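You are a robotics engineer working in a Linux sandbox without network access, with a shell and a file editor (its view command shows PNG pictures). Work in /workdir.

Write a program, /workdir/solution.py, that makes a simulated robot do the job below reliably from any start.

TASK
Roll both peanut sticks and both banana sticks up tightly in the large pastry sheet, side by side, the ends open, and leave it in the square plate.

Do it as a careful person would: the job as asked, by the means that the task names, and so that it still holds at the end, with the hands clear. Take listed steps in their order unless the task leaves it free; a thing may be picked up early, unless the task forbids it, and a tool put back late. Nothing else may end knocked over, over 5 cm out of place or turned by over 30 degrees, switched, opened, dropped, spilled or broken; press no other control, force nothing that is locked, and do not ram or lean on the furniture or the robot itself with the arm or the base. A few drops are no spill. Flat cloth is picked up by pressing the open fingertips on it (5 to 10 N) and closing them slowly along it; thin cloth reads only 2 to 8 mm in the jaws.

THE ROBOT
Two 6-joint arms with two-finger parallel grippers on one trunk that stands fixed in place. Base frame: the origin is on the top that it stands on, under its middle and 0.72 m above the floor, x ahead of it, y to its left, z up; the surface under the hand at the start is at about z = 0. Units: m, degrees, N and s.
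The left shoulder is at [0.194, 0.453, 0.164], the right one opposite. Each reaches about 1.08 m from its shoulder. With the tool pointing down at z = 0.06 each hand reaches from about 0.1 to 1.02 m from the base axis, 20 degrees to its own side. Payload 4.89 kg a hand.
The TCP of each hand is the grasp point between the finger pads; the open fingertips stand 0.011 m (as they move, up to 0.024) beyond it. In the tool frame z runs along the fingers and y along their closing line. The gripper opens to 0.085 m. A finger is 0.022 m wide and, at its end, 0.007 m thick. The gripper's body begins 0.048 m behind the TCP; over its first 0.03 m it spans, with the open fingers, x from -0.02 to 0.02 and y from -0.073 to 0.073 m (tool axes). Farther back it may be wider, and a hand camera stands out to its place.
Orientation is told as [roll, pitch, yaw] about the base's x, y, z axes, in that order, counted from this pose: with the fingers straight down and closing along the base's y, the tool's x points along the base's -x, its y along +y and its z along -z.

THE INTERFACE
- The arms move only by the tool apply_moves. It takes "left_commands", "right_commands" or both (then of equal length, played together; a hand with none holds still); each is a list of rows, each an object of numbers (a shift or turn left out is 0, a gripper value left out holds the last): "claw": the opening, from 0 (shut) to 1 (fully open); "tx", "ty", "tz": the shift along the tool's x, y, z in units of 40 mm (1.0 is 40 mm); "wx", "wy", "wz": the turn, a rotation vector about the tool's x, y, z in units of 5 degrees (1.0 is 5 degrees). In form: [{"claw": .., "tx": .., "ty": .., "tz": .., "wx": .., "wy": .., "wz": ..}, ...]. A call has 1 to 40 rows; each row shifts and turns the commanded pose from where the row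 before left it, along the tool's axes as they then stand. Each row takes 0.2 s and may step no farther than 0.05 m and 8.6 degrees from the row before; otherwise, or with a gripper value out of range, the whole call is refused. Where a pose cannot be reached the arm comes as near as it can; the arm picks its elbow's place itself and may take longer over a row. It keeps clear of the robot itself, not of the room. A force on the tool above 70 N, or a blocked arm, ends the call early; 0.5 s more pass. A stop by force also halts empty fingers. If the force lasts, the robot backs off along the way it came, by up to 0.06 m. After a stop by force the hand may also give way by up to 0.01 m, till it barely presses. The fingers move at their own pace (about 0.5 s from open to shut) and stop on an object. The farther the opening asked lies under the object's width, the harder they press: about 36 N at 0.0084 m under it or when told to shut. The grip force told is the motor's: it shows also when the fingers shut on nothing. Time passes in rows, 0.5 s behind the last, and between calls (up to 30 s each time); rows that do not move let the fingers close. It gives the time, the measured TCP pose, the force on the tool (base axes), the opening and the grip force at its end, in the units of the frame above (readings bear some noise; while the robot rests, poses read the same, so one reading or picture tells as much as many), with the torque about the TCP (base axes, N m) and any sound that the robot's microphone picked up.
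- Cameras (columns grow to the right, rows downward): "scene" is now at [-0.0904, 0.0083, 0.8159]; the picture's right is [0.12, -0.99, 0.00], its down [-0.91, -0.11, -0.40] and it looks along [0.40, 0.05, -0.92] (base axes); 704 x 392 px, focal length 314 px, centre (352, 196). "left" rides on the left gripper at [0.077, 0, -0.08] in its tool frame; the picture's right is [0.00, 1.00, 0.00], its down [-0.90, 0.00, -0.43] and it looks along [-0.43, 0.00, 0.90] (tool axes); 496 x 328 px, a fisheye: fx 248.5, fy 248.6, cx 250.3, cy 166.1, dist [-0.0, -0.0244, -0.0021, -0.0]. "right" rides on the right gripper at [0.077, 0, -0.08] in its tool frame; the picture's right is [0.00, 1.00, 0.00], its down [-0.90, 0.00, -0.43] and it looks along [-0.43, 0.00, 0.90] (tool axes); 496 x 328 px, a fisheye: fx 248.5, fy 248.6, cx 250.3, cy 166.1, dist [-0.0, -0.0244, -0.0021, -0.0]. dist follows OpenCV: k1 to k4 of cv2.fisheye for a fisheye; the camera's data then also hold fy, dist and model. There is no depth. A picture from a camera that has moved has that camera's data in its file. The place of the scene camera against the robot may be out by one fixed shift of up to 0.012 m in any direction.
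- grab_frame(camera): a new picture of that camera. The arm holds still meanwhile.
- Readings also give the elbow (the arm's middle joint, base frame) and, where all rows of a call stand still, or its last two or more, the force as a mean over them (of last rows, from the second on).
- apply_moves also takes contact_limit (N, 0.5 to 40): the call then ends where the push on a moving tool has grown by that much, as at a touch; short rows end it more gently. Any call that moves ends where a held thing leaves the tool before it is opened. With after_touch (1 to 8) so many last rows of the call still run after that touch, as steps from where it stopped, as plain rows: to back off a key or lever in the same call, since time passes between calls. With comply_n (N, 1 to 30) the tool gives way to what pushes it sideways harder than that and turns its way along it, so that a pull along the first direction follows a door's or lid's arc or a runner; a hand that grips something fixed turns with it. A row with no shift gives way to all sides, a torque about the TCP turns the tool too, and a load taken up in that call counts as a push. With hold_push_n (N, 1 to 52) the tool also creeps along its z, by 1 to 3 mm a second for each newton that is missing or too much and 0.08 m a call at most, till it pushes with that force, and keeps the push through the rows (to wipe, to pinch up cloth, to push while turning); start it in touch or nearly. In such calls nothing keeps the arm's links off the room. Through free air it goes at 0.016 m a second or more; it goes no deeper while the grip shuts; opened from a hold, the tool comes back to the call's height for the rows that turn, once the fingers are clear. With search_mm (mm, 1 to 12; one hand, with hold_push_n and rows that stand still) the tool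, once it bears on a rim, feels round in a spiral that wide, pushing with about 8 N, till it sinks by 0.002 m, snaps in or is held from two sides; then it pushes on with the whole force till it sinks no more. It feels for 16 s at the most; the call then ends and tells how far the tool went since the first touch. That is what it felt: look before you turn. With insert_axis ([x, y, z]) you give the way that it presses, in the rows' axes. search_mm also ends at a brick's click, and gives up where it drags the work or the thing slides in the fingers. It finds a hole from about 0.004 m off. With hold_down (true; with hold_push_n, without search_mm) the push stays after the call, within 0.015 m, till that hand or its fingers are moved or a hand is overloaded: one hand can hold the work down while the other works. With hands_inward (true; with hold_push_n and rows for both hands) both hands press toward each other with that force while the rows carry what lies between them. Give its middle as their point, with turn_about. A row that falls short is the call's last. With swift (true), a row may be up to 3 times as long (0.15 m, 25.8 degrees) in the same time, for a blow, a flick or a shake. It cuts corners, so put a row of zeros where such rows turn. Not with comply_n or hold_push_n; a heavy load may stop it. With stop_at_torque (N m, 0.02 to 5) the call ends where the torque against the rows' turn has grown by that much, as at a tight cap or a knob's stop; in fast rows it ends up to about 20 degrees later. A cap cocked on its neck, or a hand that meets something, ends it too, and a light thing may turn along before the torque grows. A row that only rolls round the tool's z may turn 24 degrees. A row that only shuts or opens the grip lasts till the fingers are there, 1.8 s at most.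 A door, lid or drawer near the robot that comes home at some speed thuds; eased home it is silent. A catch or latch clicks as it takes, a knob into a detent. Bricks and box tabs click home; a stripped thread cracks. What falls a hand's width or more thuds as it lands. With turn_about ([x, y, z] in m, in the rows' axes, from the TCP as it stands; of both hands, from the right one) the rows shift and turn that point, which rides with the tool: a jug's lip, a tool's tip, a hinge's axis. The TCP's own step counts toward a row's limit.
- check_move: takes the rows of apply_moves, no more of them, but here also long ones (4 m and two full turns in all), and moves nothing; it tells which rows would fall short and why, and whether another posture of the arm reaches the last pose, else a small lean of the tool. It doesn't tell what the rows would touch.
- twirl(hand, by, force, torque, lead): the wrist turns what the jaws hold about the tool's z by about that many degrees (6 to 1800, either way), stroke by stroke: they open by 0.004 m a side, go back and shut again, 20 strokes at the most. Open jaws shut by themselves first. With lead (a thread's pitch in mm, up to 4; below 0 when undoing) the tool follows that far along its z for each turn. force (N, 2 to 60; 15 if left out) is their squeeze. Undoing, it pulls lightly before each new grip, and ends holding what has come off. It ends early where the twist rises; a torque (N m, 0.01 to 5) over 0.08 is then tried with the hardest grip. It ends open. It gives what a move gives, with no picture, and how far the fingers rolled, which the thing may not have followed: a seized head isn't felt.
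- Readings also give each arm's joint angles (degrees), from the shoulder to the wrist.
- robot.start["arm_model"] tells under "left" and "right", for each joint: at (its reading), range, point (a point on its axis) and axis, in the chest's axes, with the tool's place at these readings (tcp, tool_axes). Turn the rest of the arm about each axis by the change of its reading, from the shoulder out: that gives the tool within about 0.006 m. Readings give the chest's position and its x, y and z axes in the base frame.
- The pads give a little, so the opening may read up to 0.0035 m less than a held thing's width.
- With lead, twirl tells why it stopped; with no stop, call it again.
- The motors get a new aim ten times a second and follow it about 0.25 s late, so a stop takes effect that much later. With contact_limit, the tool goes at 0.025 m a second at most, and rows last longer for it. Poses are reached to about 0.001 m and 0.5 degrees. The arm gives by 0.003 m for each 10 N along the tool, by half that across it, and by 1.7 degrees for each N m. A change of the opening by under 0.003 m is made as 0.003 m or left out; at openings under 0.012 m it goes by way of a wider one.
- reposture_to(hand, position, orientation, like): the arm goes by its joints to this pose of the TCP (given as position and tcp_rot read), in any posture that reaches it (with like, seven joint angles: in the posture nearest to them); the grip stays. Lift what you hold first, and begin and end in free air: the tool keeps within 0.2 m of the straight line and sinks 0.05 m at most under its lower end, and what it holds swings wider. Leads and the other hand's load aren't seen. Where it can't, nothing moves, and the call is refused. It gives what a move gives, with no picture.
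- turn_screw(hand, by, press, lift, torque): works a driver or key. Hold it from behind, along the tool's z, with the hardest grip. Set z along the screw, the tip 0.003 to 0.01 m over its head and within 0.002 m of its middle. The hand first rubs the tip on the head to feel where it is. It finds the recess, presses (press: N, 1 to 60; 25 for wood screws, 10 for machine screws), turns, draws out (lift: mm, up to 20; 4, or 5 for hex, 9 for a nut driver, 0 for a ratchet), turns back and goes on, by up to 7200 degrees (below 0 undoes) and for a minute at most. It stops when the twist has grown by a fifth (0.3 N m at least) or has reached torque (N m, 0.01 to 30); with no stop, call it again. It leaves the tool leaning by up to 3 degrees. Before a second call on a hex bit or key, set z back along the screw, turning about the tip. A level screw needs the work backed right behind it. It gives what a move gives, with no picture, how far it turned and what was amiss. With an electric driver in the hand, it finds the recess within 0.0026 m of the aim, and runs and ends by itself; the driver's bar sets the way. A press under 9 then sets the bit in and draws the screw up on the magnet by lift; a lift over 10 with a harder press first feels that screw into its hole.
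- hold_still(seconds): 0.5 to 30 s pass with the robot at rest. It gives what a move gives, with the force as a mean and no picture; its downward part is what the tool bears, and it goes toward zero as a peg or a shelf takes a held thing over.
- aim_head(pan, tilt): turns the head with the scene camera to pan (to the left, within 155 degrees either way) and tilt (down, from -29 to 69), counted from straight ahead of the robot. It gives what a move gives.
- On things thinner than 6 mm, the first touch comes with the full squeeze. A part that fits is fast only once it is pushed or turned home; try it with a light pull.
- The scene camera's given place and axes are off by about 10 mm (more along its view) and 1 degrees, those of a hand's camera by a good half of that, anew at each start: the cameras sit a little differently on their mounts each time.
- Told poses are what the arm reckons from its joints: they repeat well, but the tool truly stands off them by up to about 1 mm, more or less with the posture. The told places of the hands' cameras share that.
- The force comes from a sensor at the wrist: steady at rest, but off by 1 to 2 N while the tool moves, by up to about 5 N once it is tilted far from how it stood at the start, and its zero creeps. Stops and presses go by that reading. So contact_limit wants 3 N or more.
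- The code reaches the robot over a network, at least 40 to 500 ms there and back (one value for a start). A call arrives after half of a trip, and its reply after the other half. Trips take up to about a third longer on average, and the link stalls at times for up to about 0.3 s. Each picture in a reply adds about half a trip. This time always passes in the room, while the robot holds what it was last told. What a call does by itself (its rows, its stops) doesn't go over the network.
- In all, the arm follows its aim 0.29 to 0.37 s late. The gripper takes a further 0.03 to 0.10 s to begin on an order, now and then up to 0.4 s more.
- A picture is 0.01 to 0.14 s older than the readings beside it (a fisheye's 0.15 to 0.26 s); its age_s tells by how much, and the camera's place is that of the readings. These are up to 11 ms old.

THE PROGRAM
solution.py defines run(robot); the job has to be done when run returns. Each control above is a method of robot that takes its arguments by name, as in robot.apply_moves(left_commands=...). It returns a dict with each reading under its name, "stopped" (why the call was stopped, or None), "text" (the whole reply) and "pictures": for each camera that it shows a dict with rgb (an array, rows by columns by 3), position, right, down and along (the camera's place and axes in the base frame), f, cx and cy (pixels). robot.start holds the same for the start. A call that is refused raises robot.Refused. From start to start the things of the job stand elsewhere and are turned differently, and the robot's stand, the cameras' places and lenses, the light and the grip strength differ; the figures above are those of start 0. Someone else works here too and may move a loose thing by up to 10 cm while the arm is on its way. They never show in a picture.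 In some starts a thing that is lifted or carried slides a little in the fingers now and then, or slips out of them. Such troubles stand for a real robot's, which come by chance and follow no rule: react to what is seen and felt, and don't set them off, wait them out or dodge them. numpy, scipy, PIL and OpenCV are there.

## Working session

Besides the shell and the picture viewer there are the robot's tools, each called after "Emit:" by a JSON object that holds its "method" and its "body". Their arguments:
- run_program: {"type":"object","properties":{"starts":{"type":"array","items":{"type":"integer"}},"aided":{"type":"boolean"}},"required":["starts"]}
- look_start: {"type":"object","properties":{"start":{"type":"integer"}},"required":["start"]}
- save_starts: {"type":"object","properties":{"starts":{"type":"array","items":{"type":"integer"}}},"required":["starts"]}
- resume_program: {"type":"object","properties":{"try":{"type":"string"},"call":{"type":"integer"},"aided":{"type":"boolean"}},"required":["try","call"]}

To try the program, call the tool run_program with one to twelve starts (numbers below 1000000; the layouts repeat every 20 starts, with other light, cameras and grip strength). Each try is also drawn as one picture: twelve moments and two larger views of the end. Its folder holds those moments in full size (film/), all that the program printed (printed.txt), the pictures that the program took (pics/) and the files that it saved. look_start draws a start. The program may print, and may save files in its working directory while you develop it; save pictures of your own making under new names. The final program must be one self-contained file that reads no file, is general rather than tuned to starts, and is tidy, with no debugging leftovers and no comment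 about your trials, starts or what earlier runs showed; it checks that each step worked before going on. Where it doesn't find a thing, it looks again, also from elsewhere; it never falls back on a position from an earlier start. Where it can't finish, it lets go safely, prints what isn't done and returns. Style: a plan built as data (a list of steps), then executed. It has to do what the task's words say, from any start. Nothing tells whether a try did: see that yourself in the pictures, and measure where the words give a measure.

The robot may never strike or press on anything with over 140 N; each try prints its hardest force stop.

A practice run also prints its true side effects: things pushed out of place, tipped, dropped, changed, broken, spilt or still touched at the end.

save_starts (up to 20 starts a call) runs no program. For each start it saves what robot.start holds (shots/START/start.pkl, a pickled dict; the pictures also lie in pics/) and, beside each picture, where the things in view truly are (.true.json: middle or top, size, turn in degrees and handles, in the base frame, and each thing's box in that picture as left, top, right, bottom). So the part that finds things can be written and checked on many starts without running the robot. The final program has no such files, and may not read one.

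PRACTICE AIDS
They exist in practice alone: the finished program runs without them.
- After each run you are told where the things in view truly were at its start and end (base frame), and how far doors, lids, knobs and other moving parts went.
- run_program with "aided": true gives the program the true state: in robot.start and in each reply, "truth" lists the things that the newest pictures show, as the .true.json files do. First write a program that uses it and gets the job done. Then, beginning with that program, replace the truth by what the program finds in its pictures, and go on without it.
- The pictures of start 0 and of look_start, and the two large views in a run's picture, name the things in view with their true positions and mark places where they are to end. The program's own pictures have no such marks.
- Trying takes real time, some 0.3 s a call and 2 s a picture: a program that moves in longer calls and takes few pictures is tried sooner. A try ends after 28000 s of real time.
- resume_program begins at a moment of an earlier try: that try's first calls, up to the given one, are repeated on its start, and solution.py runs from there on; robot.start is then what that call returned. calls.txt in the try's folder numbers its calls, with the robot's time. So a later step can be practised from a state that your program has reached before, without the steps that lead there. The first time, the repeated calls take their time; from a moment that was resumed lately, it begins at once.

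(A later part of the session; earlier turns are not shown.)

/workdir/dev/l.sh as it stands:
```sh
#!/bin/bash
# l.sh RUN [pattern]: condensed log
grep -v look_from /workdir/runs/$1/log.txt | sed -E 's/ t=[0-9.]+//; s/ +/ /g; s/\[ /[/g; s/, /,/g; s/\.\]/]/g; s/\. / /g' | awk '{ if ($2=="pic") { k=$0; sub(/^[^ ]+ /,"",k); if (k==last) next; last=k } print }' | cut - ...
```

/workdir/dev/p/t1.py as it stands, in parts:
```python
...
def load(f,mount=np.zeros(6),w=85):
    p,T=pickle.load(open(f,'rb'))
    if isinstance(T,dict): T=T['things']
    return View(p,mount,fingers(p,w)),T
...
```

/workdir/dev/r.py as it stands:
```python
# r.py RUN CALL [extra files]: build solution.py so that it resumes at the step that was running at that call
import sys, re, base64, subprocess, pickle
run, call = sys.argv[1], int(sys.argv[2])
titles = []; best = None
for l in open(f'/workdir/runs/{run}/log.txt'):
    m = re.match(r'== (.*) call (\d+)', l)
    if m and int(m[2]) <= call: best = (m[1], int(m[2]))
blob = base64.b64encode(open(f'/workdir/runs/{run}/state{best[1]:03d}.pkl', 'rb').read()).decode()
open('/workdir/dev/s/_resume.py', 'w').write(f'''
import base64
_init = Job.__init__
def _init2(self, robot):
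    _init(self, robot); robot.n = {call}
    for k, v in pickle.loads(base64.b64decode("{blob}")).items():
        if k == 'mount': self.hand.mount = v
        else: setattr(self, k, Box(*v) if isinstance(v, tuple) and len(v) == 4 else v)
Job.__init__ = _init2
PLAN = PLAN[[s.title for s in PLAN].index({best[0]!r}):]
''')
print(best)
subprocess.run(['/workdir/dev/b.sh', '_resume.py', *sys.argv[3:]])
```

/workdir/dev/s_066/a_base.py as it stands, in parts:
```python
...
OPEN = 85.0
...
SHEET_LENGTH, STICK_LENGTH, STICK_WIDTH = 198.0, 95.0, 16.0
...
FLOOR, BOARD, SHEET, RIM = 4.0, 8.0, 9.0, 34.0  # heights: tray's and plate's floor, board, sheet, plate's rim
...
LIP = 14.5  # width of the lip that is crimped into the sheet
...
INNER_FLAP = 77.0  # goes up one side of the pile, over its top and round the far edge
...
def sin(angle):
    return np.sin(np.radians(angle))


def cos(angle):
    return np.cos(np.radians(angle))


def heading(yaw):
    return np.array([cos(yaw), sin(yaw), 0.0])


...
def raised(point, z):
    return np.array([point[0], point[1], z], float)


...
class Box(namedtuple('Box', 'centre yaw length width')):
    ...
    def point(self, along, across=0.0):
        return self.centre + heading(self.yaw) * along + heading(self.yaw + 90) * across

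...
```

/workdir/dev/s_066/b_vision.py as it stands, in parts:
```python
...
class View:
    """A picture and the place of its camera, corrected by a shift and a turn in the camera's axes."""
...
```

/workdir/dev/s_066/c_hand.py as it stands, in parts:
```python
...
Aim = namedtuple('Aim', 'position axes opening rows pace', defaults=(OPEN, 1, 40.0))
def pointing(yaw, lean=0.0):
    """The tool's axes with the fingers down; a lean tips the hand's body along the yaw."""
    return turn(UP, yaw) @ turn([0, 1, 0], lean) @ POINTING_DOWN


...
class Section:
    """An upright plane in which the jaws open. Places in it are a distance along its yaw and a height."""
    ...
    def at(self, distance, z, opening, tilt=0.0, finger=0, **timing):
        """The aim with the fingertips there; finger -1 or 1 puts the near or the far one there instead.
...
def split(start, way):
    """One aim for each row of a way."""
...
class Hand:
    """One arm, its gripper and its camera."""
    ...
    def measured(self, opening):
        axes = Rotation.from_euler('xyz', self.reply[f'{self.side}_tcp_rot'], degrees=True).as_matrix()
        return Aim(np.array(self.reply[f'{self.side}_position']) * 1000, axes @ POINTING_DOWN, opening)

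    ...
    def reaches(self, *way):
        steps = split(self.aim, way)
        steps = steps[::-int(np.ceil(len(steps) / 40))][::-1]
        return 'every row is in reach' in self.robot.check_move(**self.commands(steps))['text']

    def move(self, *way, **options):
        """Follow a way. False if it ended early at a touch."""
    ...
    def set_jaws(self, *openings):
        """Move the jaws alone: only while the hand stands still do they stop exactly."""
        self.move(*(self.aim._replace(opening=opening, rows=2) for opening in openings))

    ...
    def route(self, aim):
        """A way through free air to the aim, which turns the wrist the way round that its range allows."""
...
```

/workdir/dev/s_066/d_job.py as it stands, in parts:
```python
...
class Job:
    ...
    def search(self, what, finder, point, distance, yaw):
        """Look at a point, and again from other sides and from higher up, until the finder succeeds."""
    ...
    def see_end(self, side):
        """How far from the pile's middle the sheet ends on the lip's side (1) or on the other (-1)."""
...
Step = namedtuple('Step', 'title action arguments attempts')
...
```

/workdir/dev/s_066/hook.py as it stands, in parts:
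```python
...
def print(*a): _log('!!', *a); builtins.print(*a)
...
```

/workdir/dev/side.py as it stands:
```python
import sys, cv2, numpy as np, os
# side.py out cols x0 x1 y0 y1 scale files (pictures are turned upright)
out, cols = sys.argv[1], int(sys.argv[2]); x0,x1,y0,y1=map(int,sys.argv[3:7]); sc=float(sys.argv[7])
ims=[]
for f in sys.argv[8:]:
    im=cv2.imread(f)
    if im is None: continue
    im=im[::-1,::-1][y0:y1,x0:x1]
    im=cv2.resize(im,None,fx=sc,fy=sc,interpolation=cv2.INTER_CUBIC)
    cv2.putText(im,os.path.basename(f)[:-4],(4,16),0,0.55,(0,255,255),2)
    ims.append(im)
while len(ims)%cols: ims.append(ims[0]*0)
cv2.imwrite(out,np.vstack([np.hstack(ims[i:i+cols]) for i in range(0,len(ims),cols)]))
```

View /tmp/a.png

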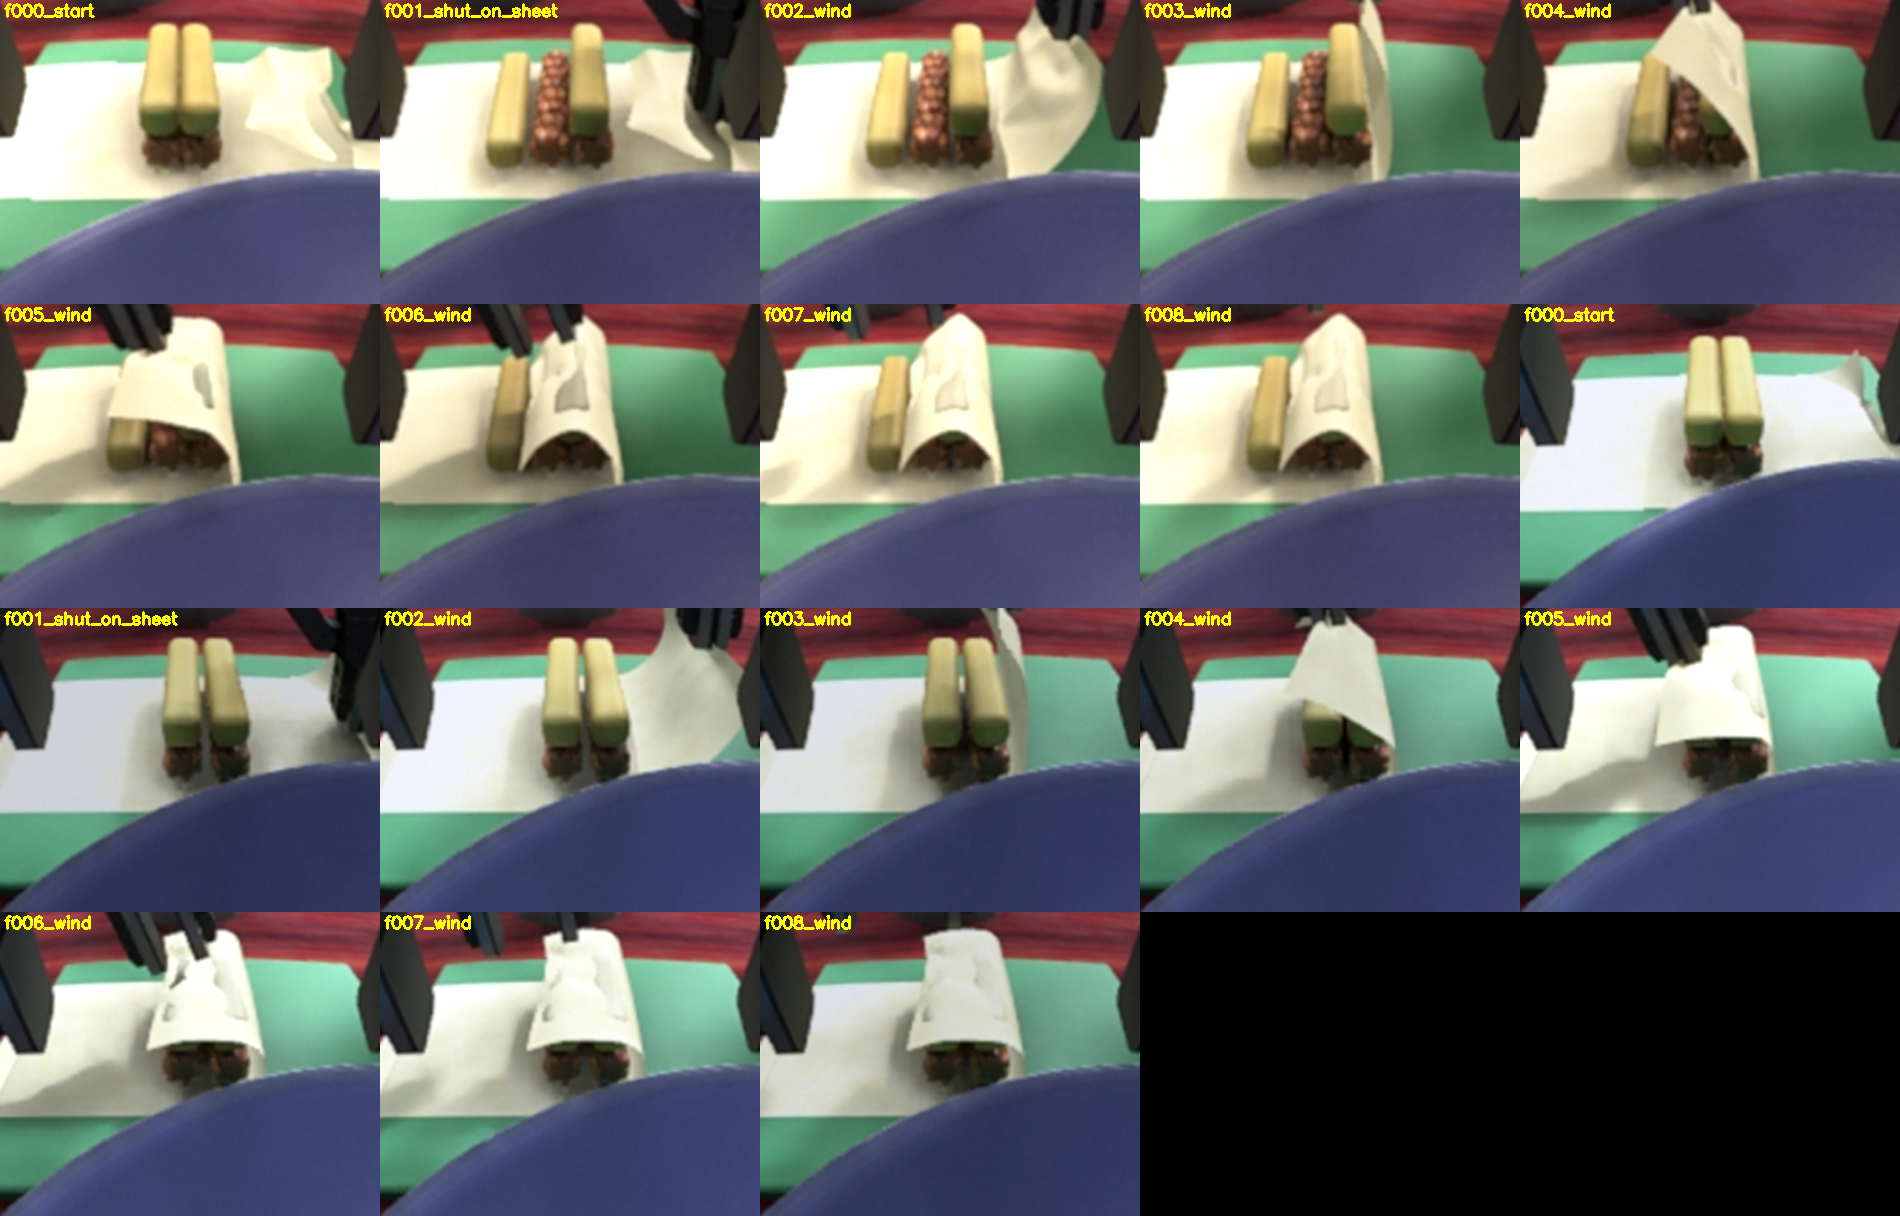

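```bash
cd /workdir && python3 dev/side.py /tmp/a.png 9 160 360 30 190 1.05 runs/067_start500/f0*.png $(ls runs/067_start612/f0*.png | head -9) $(ls runs/067_start606/f0*.png | head -9); for s in 511 617 500 612 606; do echo "### $s"; dev/l.sh 067_start$s 260 | sed -n '/== observe/,/== wind the outer/p' | sed -E 's/r=\[[^]]*\] //' | grep -v "_observe\|check<" | head -8; done
```

```text
### 511
== observe call 82
[83] _move2 r19 p=[400.1 -200.9 300.9] F=[-0.4,0.2,-0.2] w=85.3 g=0.1 
[84] _move2 r15 p=[400 -200.2 299.9] F=[-0.4,0.2,0.5] w=85.3 g=0.1 
[85] _move2 l4 p=[248.4 165.3 169.1] F=[-0.5,0.0,-0.1] w=85.0 g=0.0 
[86] _move2 r14 p=[345.6 44 79.7] F=[-0.5,1.2,1.4] w=85.3 g=0.0 
== wind the inner flap round the sticks call 87
[89] _move2 l4 p=[258.6 117 148.8] F=[-0.3,0.5,0.1] w=85.0 g=0.0 
 seen the sheet's end 76.04
### 617
== observe call 76
[77] _move2 r19 p=[400.3 -200.1 302.1] F=[-1.0,-0.6,0.2] w=85.0 g=0.0 
[78] _move2 r15 p=[400.4 -199.9 299.6] F=[-0.8,-0.6,0.1] w=85.0 g=0.1 
[79] _move2 l4 p=[253.7 116 169.7] F=[0.5,-0.1,0.4] w=84.6 g=0.1 
[80] _move2 r12 p=[348.7 -7.8 79.3] F=[-1.0,-1.2,0.2] w=85.0 g=0.1 
== wind the inner flap round the sticks call 81
[83] _move2 l4 p=[264.1 66.1 149.4] F=[0.0,0.4,0.3] w=84.6 g=0.0 
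 seen the sheet's end 79.53
### 500
== observe call 126
[127] _move2 r19 p=[400.2 -201.2 299.5] F=[-0.2,0.3,-0.2] w=85.3 g=0.0 
[128] _move2 r16 p=[399.8 -200 300.5] F=[0.1,-0.2,-0.6] w=85.3 g=0.1 
[129] _move2 l4 p=[163.5 162.7 169.1] F=[0.5,-0.9,-0.6] w=85.3 g=0.1 
[130] _move2 r14 p=[280.1 60.2 80.4] F=[0.4,0.4,-0.1] w=85.3 g=0.0 
== wind the inner flap round the sticks call 131
[133] _move2 l4 p=[183.1 115.1 148.7] F=[0.6,-0.2,-0.1] w=85.3 g=0.2 
 seen the sheet's end 77.32
### 612
== observe call 82
[83] _move2 r19 p=[400.4 -201.4 298.7] F=[0.0,0.0,0.6] w=85.1 g=0.1 
[84] _move2 r15 p=[399.5 -199.9 300.7] F=[0.2,0.3,-0.1] w=85.1 g=0.1 
[85] _move2 l4 p=[270.9 115.6 169.4] F=[0.3,-0.4,-0.5] w=84.8 g=0.1 
[86] _move2 r13 p=[368.6 -3.8 81.8] F=[-0.3,0.2,0.5] w=85.1 g=0.0 
== wind the inner flap round the sticks call 87
[89] _move2 l4 p=[280.8 65.1 148.8] F=[0.4,-0.1,-0.4] w=84.8 g=0.1 
 seen the sheet's end 82.04
### 606
== observe call 82
[83] _move2 r19 p=[400 -201.1 299.8] F=[-0.3,-0.4,0.0] w=85.2 g=0.1 
[84] _move2 r15 p=[400 -200 299.3] F=[0.0,-0.1,-0.2] w=85.2 g=0.0 
[85] _move2 l4 p=[256.6 119.6 169.3] F=[0.0,0.4,0.4] w=85.2 g=0.1 
[86] _move2 r12 p=[341.5 -10.2 80.1] F=[-0.6,-0.1,-0.4] w=85.2 g=0.0 
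== wind the inner flap round the sticks call 87
[89] _move2 l4 p=[262.7 68.9 149.3] F=[-0.4,-0.1,0.2] w=85.2 g=0.1 
 seen the sheet's end 78.82
```

View /tmp/a.png

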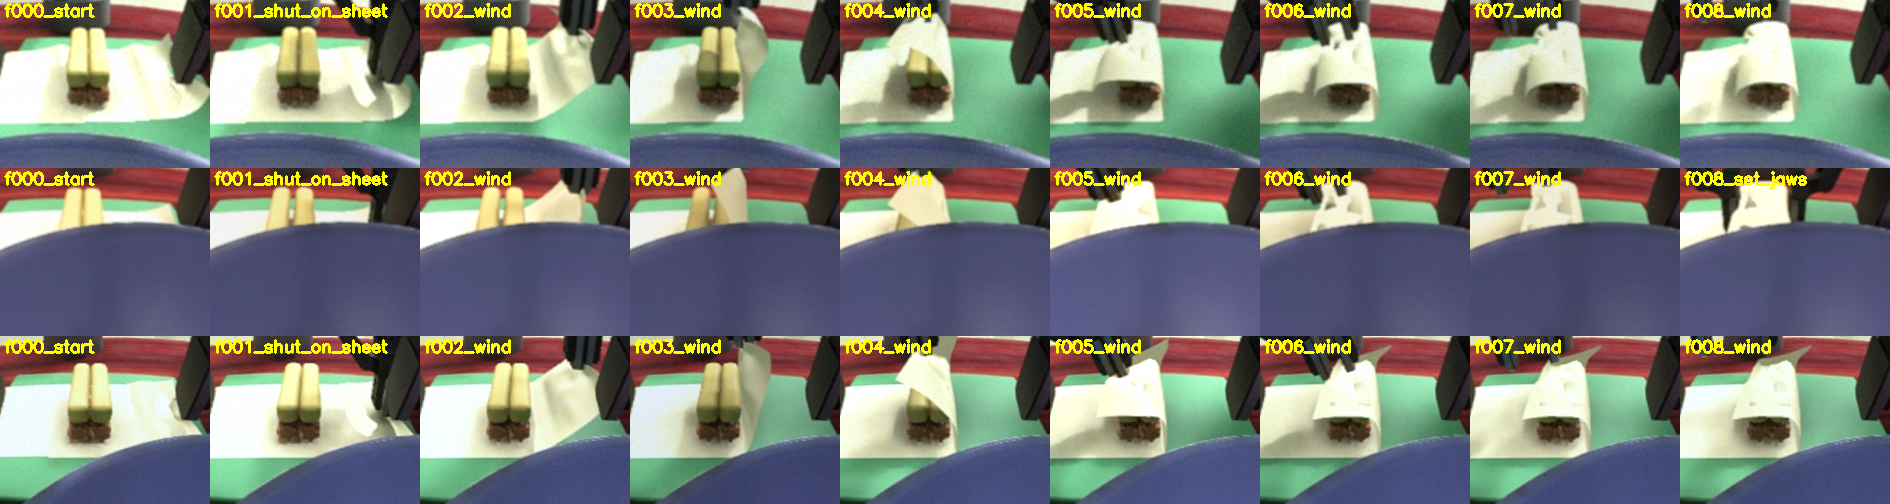

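```bash
cd /workdir && cat > dev/tr.py <<'E'
# tr.py RUN [glob]: truth per film frame, in the pile's frame (across, z); corners (across, z)
import sys, glob, pickle, numpy as np
for f in sorted(glob.glob(f'/workdir/runs/{sys.argv[1]}/' + (sys.argv[2] if len(sys.argv) > 2 else 'f*') + '.pkl')):
    pic, pile, T = pickle.load(open(f, 'rb'))
    T = T.get('things') if isinstance(T, dict) else T
    c, yaw = pile[0], np.radians(pile[1]); v = np.array([-np.sin(yaw), np.cos(yaw), 0])
    loc = lambda p: f"({(np.array(p) * 1000 - c) @ v:.1f},{p[2] * 1000:.1f})"
    S = sorted([t for t in T if t['name'].endswith('stick')], key=lambda t: (t['name'][0] != 'p', -(np.array(t['centre']) @ v)))
    sh = [t for t in T if t['name'].endswith('sheet')]
    print(f.split('/')[-1][:-4].ljust(18), *[t['name'][0] + loc(t['centre']) for t in S], '|', *([loc(p) for p in sh[0]['own_corners']] if sh else []))
E
for s in 511 617 612 606 500; do echo $s; python3 dev/tr.py 067_start$s | head -3; done; python3 - <<'E'
import pickle
T=pickle.load(open('/workdir/runs/067_start617/f000_start.pkl','rb'))[2]
T = T.get('things') if isinstance(T, dict) else T
print([t for t in T if 'stick' in t['name']][::2])
E
cat > dev/s/x3.py <<'E'

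def _shot(tag):
    job = _job
    v = View(job.robot.grab_frame(camera='right')['pictures']['right'])
    name = f"f{_shot.n:03d}_{tag}"; _shot.n += 1
    cv2.imwrite(name + '.png', v.picture['rgb'][:, :, ::-1]); pickle.dump((v.picture, tuple(job.pile), job.robot.truth), open(name + '.pkl', 'wb'))
_shot.n = 0
def _probe(job):
    hand = job.hand
    reach = job.see_end(1)
    unfolded = np.clip(INNER_FLAP + STICK_WIDTH, reach, reach + LIP)
    section = Section(job.pile.point(0, unfolded), job.pile.yaw - 90); z = SHEET + 2
    _shot('start')
    hand.move(*hand.route(section.at(12, 60, 26)), section.at(12, 30, 26), section.at(12, z, 26, rows=3)); _shot('down')
    for d, o in ((12.5, 18), (13, 11), (14, 5), (LIP, 0)):
        hand.move(section.at(d, z, o)); _shot(f'o{o}')
    hand.move(section.at(LIP, z, 0, rows=3)); _shot('held')
PLAN = [Step('probe', _probe, (), 1)]
E
python3 dev/r.py 067_start617 81 x3.py
```

```text
511
f000_start         p(9.4,16.0) p(-7.6,16.0) b(7.5,33.0) b(-8.6,33.0) | (89.5,26.0) (87.5,24.0) (-104.8,8.0) (-104.4,8.0)
f001_shut_on_sheet p(14.5,17.0) p(-3.6,17.0) b(12.5,33.0) b(-23.5,17.0) | (84.5,29.0) (88.5,24.0) (-104.8,8.0) (-104.4,8.0)
f002_wind          p(14.5,17.0) p(-3.6,17.0) b(12.5,33.0) b(-23.5,17.0) | (53.5,66.0) (53.3,64.0) (-104.8,8.0) (-104.4,8.0)
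617
f000_start         p(8.9,16.0) p(-8.1,16.0) b(8.9,33.0) b(-8.2,33.0) | (85.5,26.0) (82.5,30.0) (-105.9,7.0) (-105.6,7.0)
f001_shut_on_sheet p(10.9,17.0) p(-9.2,17.0) b(10.9,33.0) b(-9.2,33.0) | (85.5,26.0) (81.5,31.0) (-105.9,7.0) (-105.6,7.0)
f002_wind          p(10.9,17.0) p(-9.2,17.0) b(10.9,33.0) b(-9.2,33.0) | (58.5,66.0) (45.4,65.0) (-105.9,7.0) (-105.6,7.0)
612
f000_start         p(7.9,16.0) p(-9.1,16.0) b(7.9,33.0) b(-8.1,33.0) | (87.4,28.0) (90.3,22.0) (-105.7,7.0) (-104.6,8.0)
f001_shut_on_sheet p(7.9,17.0) p(-12.1,17.0) b(8.9,33.0) b(-11.1,33.0) | (85.4,30.0) (88.3,24.0) (-105.7,7.0) (-104.6,8.0)
f002_wind          p(7.9,17.0) p(-12.1,17.0) b(8.9,33.0) b(-10.1,33.0) | (45.4,69.0) (65.3,64.0) (-105.7,7.0) (-104.6,8.0)
606
f000_start         p(8.3,16.0) p(-8.9,16.0) b(8.2,33.0) b(-7.9,33.0) | (91.0,18.0) (90.4,19.0) (-105.4,8.0) (-104.9,8.0)
f001_shut_on_sheet p(8.3,17.0) p(-7.9,17.0) b(9.2,33.0) b(-8.1,33.0) | (88.1,22.0) (90.3,21.0) (-105.4,8.0) (-104.9,8.0)
f002_wind          p(8.3,17.0) p(-7.9,17.0) b(9.2,33.0) b(-8.1,33.0) | (65.0,65.0) (69.0,61.0) (-105.4,8.0) (-104.9,8.0)
500
f000_start         p(9.5,16.0) p(-6.7,16.0) b(9.5,33.0) b(-6.6,33.0) | (95.4,33.0) (87.2,36.0) (-92.5,7.0) (-92.4,8.0)
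f001_shut_on_sheet p(10.5,17.0) p(-6.7,17.0) b(10.4,33.0) b(-6.7,33.0) | (81.8,36.0) (76.7,41.0) (-92.5,7.0) (-92.4,8.0)
f002_wind          p(10.5,17.0) p(-6.7,17.0) b(10.4,33.0) b(-6.7,33.0) | (53.0,72.0) (35.4,64.0) (-92.5,7.0) (-92.4,8.0)
[{'name': 'peanut stick', 'centre': [0.25, 0.005, 0.016], 'size': [0.095, 0.016, 0.016], 'yaw': -2.0, 'tilt': 1, 'foot_top_z': [0.008, 0.025]}, {'name': 'banana stick', 'centre': [0.249, 0.005, 0.033], 'size': [0.095, 0.016, 0.016], 'yaw': -2.0, 'tilt': 1, 'foot_top_z': [0.024, 0.041]}]
1266 ../../solution.py
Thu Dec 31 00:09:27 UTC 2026
('wind the inner flap round the sticks', 81)
```

Emit:
{"method": "resume_program", "body": {"try": "067_start617", "call": 81, "aided": true}}

```text
start 617: the program ran to its end; ended at 138 s after 16 calls; force stops 0; side effects: big wrapper is still touched; picture: runs/068_start617/film.png
truly, at the start (base frame, m): plate top [0.48, -0.201, 0.004], turned 90.0 degrees; large pastry sheet middle [0.249, 0.003, 0.008], its own corners [[0.152, 0.07, 0.008], [0.147, -0.055, 0.008], [0.345, -0.063, 0.008], [0.35, 0.062, 0.008]], 100% lying open; peanut stick middle [0.243, 0.294, 0.012], turned 0.0 degrees; peanut stick middle [0.243, 0.253, 0.012], turned 0.0 degrees; banana stick middle [0.243, 0.212, 0.012], turned 0.0 degrees; banana stick middle [0.243, 0.171, 0.012], turned 0.0 degrees; wide bowl middle [0.462, 0.023, 0.041], turned 90.0 degrees; pastry wrapper middle [0.462, 0.014, 0.01], its own corners [[0.491, 0.004, 0.012], [0.475, 0.04, 0.008], [0.436, 0.027, 0.006], [0.453, -0.016, 0.01]], 100% lying open; pastry wrapper middle [0.469, 0.016, 0.01], its own corners [[0.505, 0.012, 0.014], [0.477, 0.047, 0.006], [0.435, 0.021, 0.006], [0.457, -0.016, 0.01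]], 100% lying open; pastry wrapper middle [0.466, 0.003, 0.009], its own corners [[0.494, -0.014, 0.015], [0.487, 0.025, 0.008], [0.439, 0.019, 0.005], [0.443, -0.019, 0.01]], 100% lying open; pastry wrapper middle [0.483, 0.01, 0.011], its own corners [[0.51, -0.009, 0.022], [0.496, 0.035, 0.009], [0.455, 0.027, 0.008], [0.466, -0.011, 0.01]], 100% lying open; pastry wrapper middle [0.48, 0.016, 0.009], its own corners [[0.514, -0.002, 0.023], [0.493, 0.041, 0.008], [0.448, 0.034, 0.006], [0.462, -0.008, 0.008]], 100% lying open; pastry wrapper middle [0.464, -0.006, 0.006], its own corners [[0.485, -0.015, 0.007], [0.466, 0.022, 0.004], [0.442, 0.002, 0.004], [0.461, -0.031, 0.019]], 100% lying open; pastry wrapper middle [0.475, -0.001, 0.008], its own corners [[0.499, -0.017, 0.019], [0.501, 0.021, 0.006], [0.445, 0.015, 0.005], [0.454, -0.022, 0.01]], 100% lying open; pastry wrapper middle [0.484, 0.023, 0.008], its own corners [[0.517, 0.007, 0.022], [0.499, 0.046, 0.011], [0.452, 0.038, 0.006], [0.464, -0.001, 0.008]], 100% lying open; pastry wrapper middle [0.481, 0.027, 0.007], its own corners [[0.516, 0.016, 0.02], [0.495, 0.056, 0.012], [0.445, 0.035, 0.005], [0.463, 0.0, 0.008]], 100% lying open
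truly, at the end (base frame, m): plate top [0.48, -0.201, 0.004], turned 90.0 degrees; large pastry sheet middle [0.249, -0.011, 0.009], its own corners [[0.312, 0.077, 0.028], [0.195, 0.08, 0.03], [0.182, -0.107, 0.007], [0.307, -0.112, 0.007]], 97% lying open; peanut stick middle [0.25, 0.007, 0.017], turned -2.0 degrees; peanut stick middle [0.248, -0.013, 0.017], turned -3.0 degrees; banana stick middle [0.249, 0.007, 0.033], turned -2.0 degrees; banana stick middle [0.248, -0.013, 0.033], turned -2.0 degrees; rolling board middle [0.249, 0.003, 0.004], turned -92.0 degrees; wide bowl middle [0.462, 0.023, 0.041], turned 90.0 degrees; pastry wrapper middle [0.458, 0.011, 0.006], its own corners [[0.461, -0.017, 0.009], [0.485, 0.015, 0.006], [0.456, 0.039, 0.004], [0.43, 0.007, 0.004]], 100% lying open; pastry wrapper middle [0.462, 0.014, 0.01], its own corners [[0.491, 0.004, 0.012], [0.475, 0.04, 0.008], [0.436, 0.027, 0.006], [0.453, -0.016, 0.01]], 100% lying open; pastry wrapper middle [0.462, 0.018, 0.009], its own corners [[0.487, 0.001, 0.011], [0.484, 0.044, 0.006], [0.439, 0.032, 0.006], [0.437, -0.007, 0.006]], 100% lying open; pastry wrapper middle [0.464, -0.006, 0.006], its own corners [[0.485, -0.015, 0.007], [0.466, 0.022, 0.004], [0.442, 0.002, 0.004], [0.461, -0.031, 0.019]], 100% lying open; pastry wrapper middle [0.466, 0.003, 0.009], its own corners [[0.494, -0.014, 0.015], [0.487, 0.025, 0.008], [0.439, 0.019, 0.005], [0.443, -0.019, 0.01]], 100% lying open; pastry wrapper middle [0.469, 0.016, 0.01], its own corners [[0.505, 0.012, 0.014], [0.477, 0.047, 0.006], [0.435, 0.021, 0.006], [0.457, -0.016, 0.01]], 100% lying open; pastry wrapper middle [0.469, -0.001, 0.006], its own corners [[0.476, -0.025, 0.014], [0.495, 0.001, 0.005], [0.464,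 0.028, 0.004], [0.441, -0.005, 0.005]], 100% lying open; pastry wrapper middle [0.474, 0.001, 0.006], its own corners [[0.488, -0.021, 0.015], [0.501, 0.015, 0.005], [0.46, 0.026, 0.005], [0.448, -0.013, 0.006]], 100% lying open
The roll lies in the plate.
```

```bash
cd /workdir; python3 dev/tr.py 068_start617; dev/l.sh 068_start617 140 | grep -v pic | sed -E 's/r=\[[^]]*\] //'; python3 dev/side.py /tmp/a.png 4 200 400 40 190 2.2 runs/068_start617/f0*.png
```

```text
f000_start         p(8.9,16.0) p(-8.1,16.0) b(8.9,33.0) b(-8.2,33.0) | (85.5,26.0) (82.5,30.0) (-105.9,7.0) (-105.6,7.0)
f001_down          p(10.9,17.0) p(-8.2,17.0) b(10.9,33.0) b(-8.2,33.0) | (85.5,26.0) (82.5,30.0) (-105.9,7.0) (-105.6,7.0)
f002_o18           p(10.9,17.0) p(-9.2,17.0) b(10.9,33.0) b(-9.2,33.0) | (85.5,26.0) (82.5,30.0) (-105.9,7.0) (-105.6,7.0)
f003_o11           p(10.9,17.0) p(-9.2,17.0) b(10.9,33.0) b(-9.2,33.0) | (85.5,26.0) (82.5,30.0) (-105.9,7.0) (-105.6,7.0)
f004_o5            p(10.9,17.0) p(-9.2,17.0) b(10.9,33.0) b(-9.2,33.0) | (85.5,26.0) (82.5,30.0) (-105.9,7.0) (-105.6,7.0)
f005_o0            p(10.9,17.0) p(-9.2,17.0) b(10.9,33.0) b(-9.2,33.0) | (83.5,28.0) (81.5,30.0) (-105.9,7.0) (-105.6,7.0)
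f006_held          p(10.9,17.0) p(-9.2,17.0) b(10.9,33.0) b(-9.2,33.0) | (83.5,28.0) (81.5,30.0) (-105.9,7.0) (-105.6,7.0)
== probe call 81
 seen the sheet's end 79.37
[86] _probe l6 p=[252.9 76.9 35.4] F=[-0.1,0.0,0.6] w=26.5 g=0.0 
[88] _probe l1 p=[252.9 76.9 36.4] F=[-0.2,0.3,0.6] w=18.3 g=0.0 
[90] _probe l1 p=[252.4 76 35.4] F=[0.1,0.2,0.2] w=10.5 g=0.1 
[92] _probe l1 p=[252 75.2 35.3] F=[0.2,0.0,0.3] w=5.1 g=0.0 
[94] _probe l1 p=[252 73.9 35.4] F=[0.2,0.1,0.4] w=1.2 g=41.9 
[96] _probe l3 p=[252 73.9 35.4] F=[0.2,0.2,0.4] w=1.2 g=41.6 
!! The roll lies in the plate.
```

View /tmp/a.png

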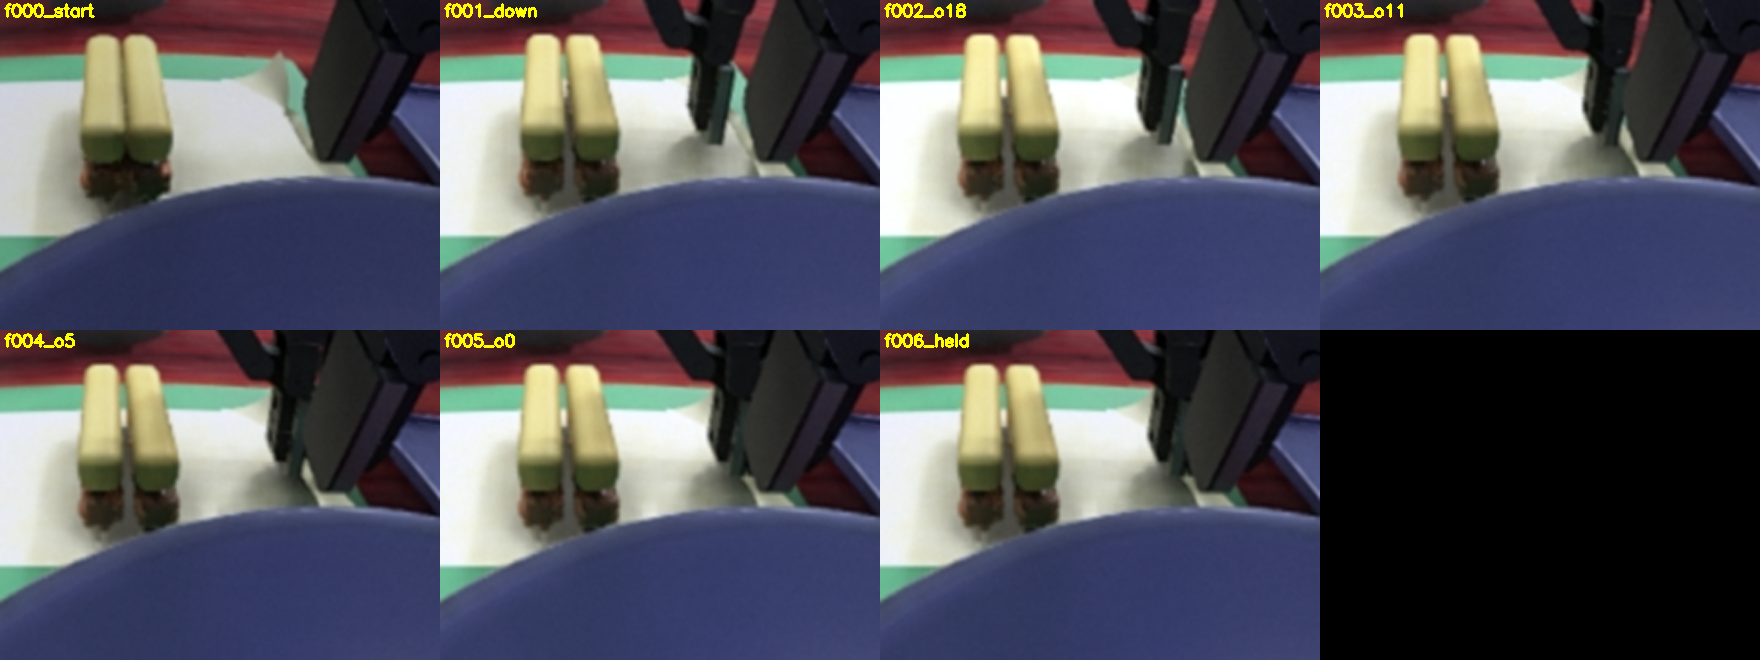

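```bash
cd /workdir && cat > dev/tz.py <<'E'
import sys, glob, pickle, re, numpy as np
for d in sys.argv[1:]:
    o = []
    for f in sorted(glob.glob(d + '/v*.pkl')):
        if not re.search('lay_pair|wind|press|close|serve|clasp', f): continue
        T = pickle.load(open(f, 'rb'))[3]
        if not T: continue
        T = T.get('things') if isinstance(T, dict) else T
        P = [t for t in T if t['name'] == 'peanut stick' and t['centre'][2] > 0.0145]; B = [t for t in T if t['name'] == 'banana stick' and t['centre'][2] > 0.0145]
        gap = lambda S: f"{np.linalg.norm(np.subtract(S[0]['centre'], S[1]['centre'])) * 1000:.0f}" if len(S) == 2 else '-'
        if P or B: o.append(f.split('/')[-1][5:11] + ' ' + ','.join(f"{t['centre'][2] * 1000:.0f}" for t in P + B) + f' g{gap(P)}/{gap(B)}')
    if o: print(d[5:], ' | '.join(o[:7]))
E
python3 dev/tz.py runs/067_* runs/052_* runs/050_* runs/049_*
```

```text
067_start500 lay_pa 17,17 g16/- | lay_pa 17,17 g16/- | lay_pa 16,16,33,33 g16/16 | wind_i 16,16,33,33 g16/16 | wind_i 17,17,33,33 g17/17
067_start511 lay_pa 17,17 g17/- | lay_pa 17,17 g17/- | lay_pa 16,16,33,33 g17/16 | wind_i 16,16,33,33 g17/16 | wind_i 18,17,33,17 g17/34
067_start606 lay_pa 17,17 g17/- | lay_pa 17,17 g17/- | lay_pa 16,16,33,33 g17/16 | wind_i 16,16,33,33 g17/16 | wind_i 17,17,33,33 g17/16 | wind_o 17,17,33,33 g17/16 | wind_o 17,17,33,33 g17/16
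067_start612 lay_pa 17,17 g17/- | lay_pa 17,17 g17/- | lay_pa 16,16,33,33 g17/16 | wind_i 16,16,33,33 g17/16 | wind_i 17,17,33,33 g20/21 | wind_i 17,17,33,33 g18/18
067_start617 lay_pa 17,17 g17/- | lay_pa 17,17 g17/- | lay_pa 16,16,33,33 g17/17 | wind_i 16,16,33,33 g17/17 | wind_i 17,17,33,33 g21/20
052_start15 lay_pa 17,17 g17/- | lay_pa 17,17 g17/- | lay_pa 16,16,33,33 g17/16 | wind_i 17,17,33,33 g16/17 | wind_i 17,17,33,33 g17/17 | wind_o 17,17,33,33 g17/17 | wind_o 17,17,33,33 g16/16
052_start306 lay_pa 17,17 g17/- | lay_pa 17,17 g17/- | lay_pa 16,16,33,33 g17/16 | wind_i 17,17,33,33 g16/17 | wind_i 17,17,33,33 g17/17 | wind_o 17,17,33,33 g17/17 | wind_o 17,17,33,33 g16/17
052_start312 lay_pa 17,17 g16/- | lay_pa 17,17 g16/- | lay_pa 16,16,33,33 g16/16 | wind_i 17,17,33,33 g17/17 | wind_i 17,17,33,33 g17/17 | wind_o 17,17,33,33 g17/17 | wind_o 17,17,33,33 g16/16
052_start402 lay_pa 17,17 g16/- | lay_pa 17,17 g16/- | lay_pa 16,16,33,33 g17/16 | wind_i 17,17,33,33 g16/16 | wind_i 17,17,33,33 g16/16 | wind_o 17,17,33,33 g16/16 | wind_o 17,17,33,33 g16/17
052_start416 lay_pa 17,17 g16/- | lay_pa 17,17 g16/- | lay_pa 16,16,33,33 g16/16 | wind_i 17,17,33,33 g17/17 | wind_i 17,17,33,33 g17/17 | wind_o 17,17,33,33 g17/17 | wind_o 17,17,33,33 g16/17
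052_start417 lay_pa 17,17 g17/- | lay_pa 17,17 g17/- | lay_pa 16,16,33,33 g17/17 | wind_i 17,17,33,33 g16/16 | wind_i 17,17,33,33 g16/16 | wind_o 17,17,33,33 g16/16 | wind_o 17,17,33,33 g17/17
052_start419 lay_pa 17,17 g16/- | lay_pa 17,17 g16/- | lay_pa 16,16,33,33 g17/16 | wind_i 17,17,33,33 g16/16 | wind_i 17,17,33,33 g17/16 | wind_o 17,17,33,33 g17/16 | wind_o 17,17,33,33 g16/16
052_start435 lay_pa 17,17 g16/- | lay_pa 17,17 g16/- | lay_pa 16,16,33,33 g16/17 | wind_i 17,17,33,33 g17/16 | wind_i 17,17,33,33 g17/16 | wind_o 17,17,33,33 g17/16 | wind_o 17,17,33,33 g17/16
050_start402 lay_pa 17,17 g17/- | lay_pa 17,17 g17/- | lay_pa 16,16,33,33 g17/17 | wind_i 17,17,33,33 g17/17 | wind_i 17,17,33,33 g17/17 | wind_o 17,17,33,33 g17/17 | wind_o 17,17,33,33 g16/16
050_start408 lay_pa 17,17 g17/- | lay_pa 17,17 g17/- | lay_pa 16,16,33,33 g17/17 | wind_i 17,17,33,33 g17/17 | wind_i 17,17,33,33 g17/17 | wind_o 17,17,33,33 g17/17 | wind_o 17,17,33,33 g17/17
050_start416 lay_pa 17,17 g16/- | lay_pa 17,17 g16/- | lay_pa 17,17,33,33 g17/16 | wind_i 17,17,33,33 g17/17 | wind_i 17,17,33,33 g17/17 | wind_o 17,17,33,33 g17/17 | wind_o 17,17,33,33 g16/17
050_start417 lay_pa 17,17 g16/- | lay_pa 17,17 g16/- | lay_pa 16,16,33,33 g17/16 | wind_i 17,17,33,33 g16/16 | wind_i 17,17,33,33 g16/16 | wind_o 17,17,33,33 g16/16 | wind_o 17,17,33,33 g16/17
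050_start422 lay_pa 17,17 g16/- | lay_pa 17,17 g16/- | lay_pa 16,16,33,33 g17/16 | lay_pa 16,16,33,33 g17/16 | lay_pa 16,16,33,33 g17/16 | wind_i 17,17,33,33 g16/16 | wind_i 17,17,33,33 g16/17
050_start435 lay_pa 17,17 g17/- | lay_pa 17,17 g17/- | lay_pa 16,16,33,33 g17/16 | wind_i 17,17,34,33 g17/21 | wind_i 17,17,34,33 g18/22 | wind_i 17,17,34,33 g18/22 | wind_i 17,17,17,33 g19/44
049_start15 lay_pa 17,17 g17/- | lay_pa 17,17 g17/- | lay_pa 16,16,33,33 g17/17 | wind_i 17,17,33,33 g17/17 | wind_i 17,17,33,33 g16/17 | wind_o 17,17,33,33 g16/17 | wind_o 17,17,33,33 g16/16
049_start306 lay_pa 17,17 g17/- | lay_pa 17,17 g17/- | lay_pa 16,16,33,33 g17/17 | wind_i 17,17,33,33 g16/17 | wind_i 17,17,33,33 g16/16 | wind_o 17,17,33,33 g16/16 | wind_o 17,17,33,33 g16/16
049_start312 lay_pa 17,17 g17/- | lay_pa 17,17 g17/- | lay_pa 16,16,33,33 g17/17 | wind_i 17,17,33,33 g16/16 | wind_i 17,17,33,33 g16/17 | wind_o 17,17,33,33 g16/17 | wind_o 17,17,33,33 g17/17
049_start402 lay_pa 17,17 g17/- | lay_pa 17,17 g17/- | lay_pa 16,16,33,33 g17/16 | wind_i 17,17,33,33 g16/16 | wind_i 17,17,33,33 g16/16 | wind_i 17,17,33,33 g16/16 | wind_i 17,17,33,33 g16/16
049_start408 lay_pa 17,17 g16/- | lay_pa 17,17 g16/- | lay_pa 16,16,33,33 g16/17 | wind_i 17,17,33,33 g16/17 | wind_i 17,17,33,33 g16/17 | wind_o 17,17,33,33 g16/17 | wind_o 17,17,33,33 g17/17
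049_start416 lay_pa 17,17 g16/- | lay_pa 17,17 g16/- | lay_pa 16,16,33,33 g16/17 | wind_i 17,17,33,33 g17/17 | wind_i 17,17,33,33 g17/17 | wind_i 17,17,33,33 g17/17 | wind_i 17,17,33,33 g16/17
049_start417 lay_pa 17,17 g16/- | lay_pa 17,17 g16/- | lay_pa 16,16,33,33 g17/16 | wind_i 17,17,33,33 g16/16 | wind_i 17,17,33,33 g16/16 | wind_i 17,17,33,33 g16/16 | wind_i 17,17,33,33 g16/16
049_start419 lay_pa 17,17 g16/- | lay_pa 17,17 g16/- | lay_pa 16,16,33,33 g16/17 | wind_i 17,17,33,33 g17/17 | wind_i 17,17,33,33 g17/17 | wind_o 17,17,33,33 g17/17 | wind_o 17,17,33,33 g16/16
```

```bash
cd /workdir && ls runs/066_start514 | grep -v "^v\|^state"; cat > dev/s/x3.py <<'E'

def _shot(tag):
    job = _job
    v = View(job.robot.grab_frame(camera='right')['pictures']['right'])
    name = f"f{_shot.n:03d}_{tag}"; _shot.n += 1
    cv2.imwrite(name + '.png', v.picture['rgb'][:, :, ::-1]); pickle.dump((v.picture, tuple(job.pile), job.robot.truth), open(name + '.pkl', 'wb'))
_shot.n = 0
def _observe(job, d=82, z=75, lean=8):
    right = Hand(job.robot, 'right'); right.reply = job.hand.reply; right.aim = right.measured(OPEN)
    yaw = job.pile.yaw; p = job.pile.point(d)
    right.move(*(Aim([60, -420, 340] + 285 * heading(angle), pointing(-20)) for angle in range(125, 64, -20)), Aim(np.array([280, -190, 340]), pointing(-20)), Aim(np.array([400, -200, 300]), pointing(-20)),
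               *(Aim(np.array([400, -200, 300]), pointing(y)) for y in (40, 100, 140, 180 + yaw)))
    for d, z, lean in ((d, z, lean), (90, 85, 14), (100, 95, 20)):
        p = job.pile.point(d)
        way = (Aim(raised(p + [60, 0, 0], 250), pointing(180 + yaw, -lean - 10)), Aim(raised(p, z), pointing(180 + yaw, -lean), pace=25))
        if right.reaches(*way): right.move(*way); break
    _shot('start')
E
cat > dev/s/x4.py <<'E'
def _probe(job):
    hand = job.hand; hand.aim = hand.measured(45.5)
    _observe(job)
    for o in ((38.5,), (35.06,), (39.46,), (34.46,), (38.44,), (33.44,), (36.5,), (39.5,), (33.4,), (38,), (33,), (36.5,), (39.5,), (45,)):
        hand.set_jaws(*o); _shot(f'o{o[-1]:.0f}_w{hand.width:.1f}_g{hand.grip:.1f}')
PLAN = [Step('probe', _probe, (), 1)]
E
python3 dev/r.py 066_start514 123 x3.py x4.py
```

```text
calls.txt
film
film.png
log.txt
pics
printed.txt
solution.py
1271 ../../solution.py
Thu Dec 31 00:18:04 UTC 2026
('put the roll in the plate', 117)
```

Emit:
{"method": "resume_program", "body": {"try": "066_start514", "call": 123, "aided": true}}

```text
start 514: the program ran to its end; ended at 238 s after 33 calls; force stops 0; side effects: none; picture: runs/069_start514/film.png
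truly, at the start (base frame, m): plate top [0.43, -0.251, 0.004], turned 90.0 degrees; large pastry sheet middle [0.203, -0.035, 0.008], its own corners [[0.104, 0.028, 0.008], [0.103, -0.097, 0.008], [0.301, -0.098, 0.008], [0.302, 0.027, 0.008]], 100% lying open; peanut stick middle [0.193, 0.244, 0.012], turned 0.0 degrees; peanut stick middle [0.193, 0.203, 0.012], turned 0.0 degrees; banana stick middle [0.193, 0.162, 0.012], turned 0.0 degrees; banana stick middle [0.193, 0.121, 0.012], turned 0.0 degrees; peanut roll middle [0.569, -0.019, 0.009], turned 106.0 degrees; container lid middle [0.586, -0.013, 0.003], turned 88.0 degrees; wide bowl middle [0.412, -0.027, 0.041], turned 90.0 degrees; pastry wrapper middle [0.448, -0.012, 0.01], its own corners [[0.467, -0.032, 0.02], [0.458, 0.011, 0.027], [0.431, 0.007, 0.004], [0.431, -0.038, 0.004]], 93% lying open; pastry wrapper middle [0.433, -0.04, 0.011], its own corners [[0.46, -0.059, 0.022], [0.446, -0.015, 0.009], [0.405, -0.023, 0.008], [0.416, -0.061, 0.01]], 100% lying open; pastry wrapper middle [0.434, -0.027, 0.008], its own corners [[0.467, -0.043, 0.022], [0.449, -0.004, 0.011], [0.402, -0.012, 0.006], [0.414, -0.051, 0.008]], 100% lying open; pastry wrapper middle [0.43, -0.034, 0.009], its own corners [[0.464, -0.052, 0.023], [0.443, -0.009, 0.008], [0.398, -0.016, 0.006], [0.412, -0.058, 0.008]], 100% lying open; pastry wrapper middle [0.431, -0.023, 0.007], its own corners [[0.466, -0.034, 0.02], [0.445, 0.006, 0.012], [0.395, -0.015, 0.005], [0.413, -0.05, 0.008]], 100% lying open; pastry wrapper middle [0.425, -0.051, 0.008], its own corners [[0.449, -0.067, 0.019], [0.451, -0.029, 0.006], [0.395, -0.035, 0.005], [0.404, -0.072, 0.01]], 100% lying open; pastry wrapper middle [0.419, -0.034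, 0.01], its own corners [[0.455, -0.038, 0.014], [0.427, -0.003, 0.006], [0.385, -0.029, 0.006], [0.407, -0.066, 0.01]], 100% lying open
truly, at the end (base frame, m): plate top [0.43, -0.251, 0.004], turned 90.0 degrees; large pastry sheet middle [0.207, -0.042, 0.029], its own corners [[0.267, -0.06, 0.037], [0.147, -0.065, 0.038], [0.147, -0.023, 0.03], [0.267, -0.019, 0.03]], 24% lying open; peanut stick middle [0.206, -0.036, 0.017], turned 3.0 degrees; peanut stick middle [0.206, -0.052, 0.017], turned 3.0 degrees; banana stick middle [0.205, -0.036, 0.033], turned 3.0 degrees; banana stick middle [0.205, -0.052, 0.033], turned 3.0 degrees; rolling board middle [0.203, -0.035, 0.004], turned -90.0 degrees; wide bowl middle [0.412, -0.027, 0.041], turned 90.0 degrees; pastry wrapper middle [0.408, -0.039, 0.006], its own corners [[0.411, -0.067, 0.009], [0.435, -0.035, 0.006], [0.406, -0.011, 0.004], [0.38, -0.043, 0.004]], 100% lying open; pastry wrapper middle [0.412, -0.036, 0.01], its own corners [[0.441, -0.046, 0.012], [0.425, -0.01, 0.008], [0.386, -0.023, 0.006], [0.403, -0.066, 0.01]], 100% lying open; pastry wrapper middle [0.412, -0.032, 0.009], its own corners [[0.437, -0.049, 0.011], [0.434, -0.006, 0.006], [0.389, -0.018, 0.006], [0.387, -0.057, 0.006]], 100% lying open; pastry wrapper middle [0.416, -0.047, 0.009], its own corners [[0.444, -0.064, 0.015], [0.437, -0.025, 0.008], [0.389, -0.031, 0.005], [0.393, -0.069, 0.01]], 100% lying open; pastry wrapper middle [0.414, -0.056, 0.006], its own corners [[0.435, -0.065, 0.007], [0.416, -0.028, 0.004], [0.392, -0.048, 0.004], [0.411, -0.081, 0.019]], 100% lying open; pastry wrapper middle [0.419, -0.034, 0.01], its own corners [[0.455, -0.038, 0.014], [0.427, -0.003, 0.006], [0.385, -0.029, 0.006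], [0.407, -0.066, 0.01]], 100% lying open; pastry wrapper middle [0.419, -0.051, 0.006], its own corners [[0.426, -0.075, 0.014], [0.445, -0.049, 0.005], [0.414, -0.022, 0.004], [0.391, -0.055, 0.005]], 100% lying open; pastry wrapper middle [0.424, -0.049, 0.006], its own corners [[0.438, -0.071, 0.015], [0.451, -0.035, 0.005], [0.41, -0.024, 0.005], [0.398, -0.063, 0.006]], 100% lying open
The roll lies in the plate.
```

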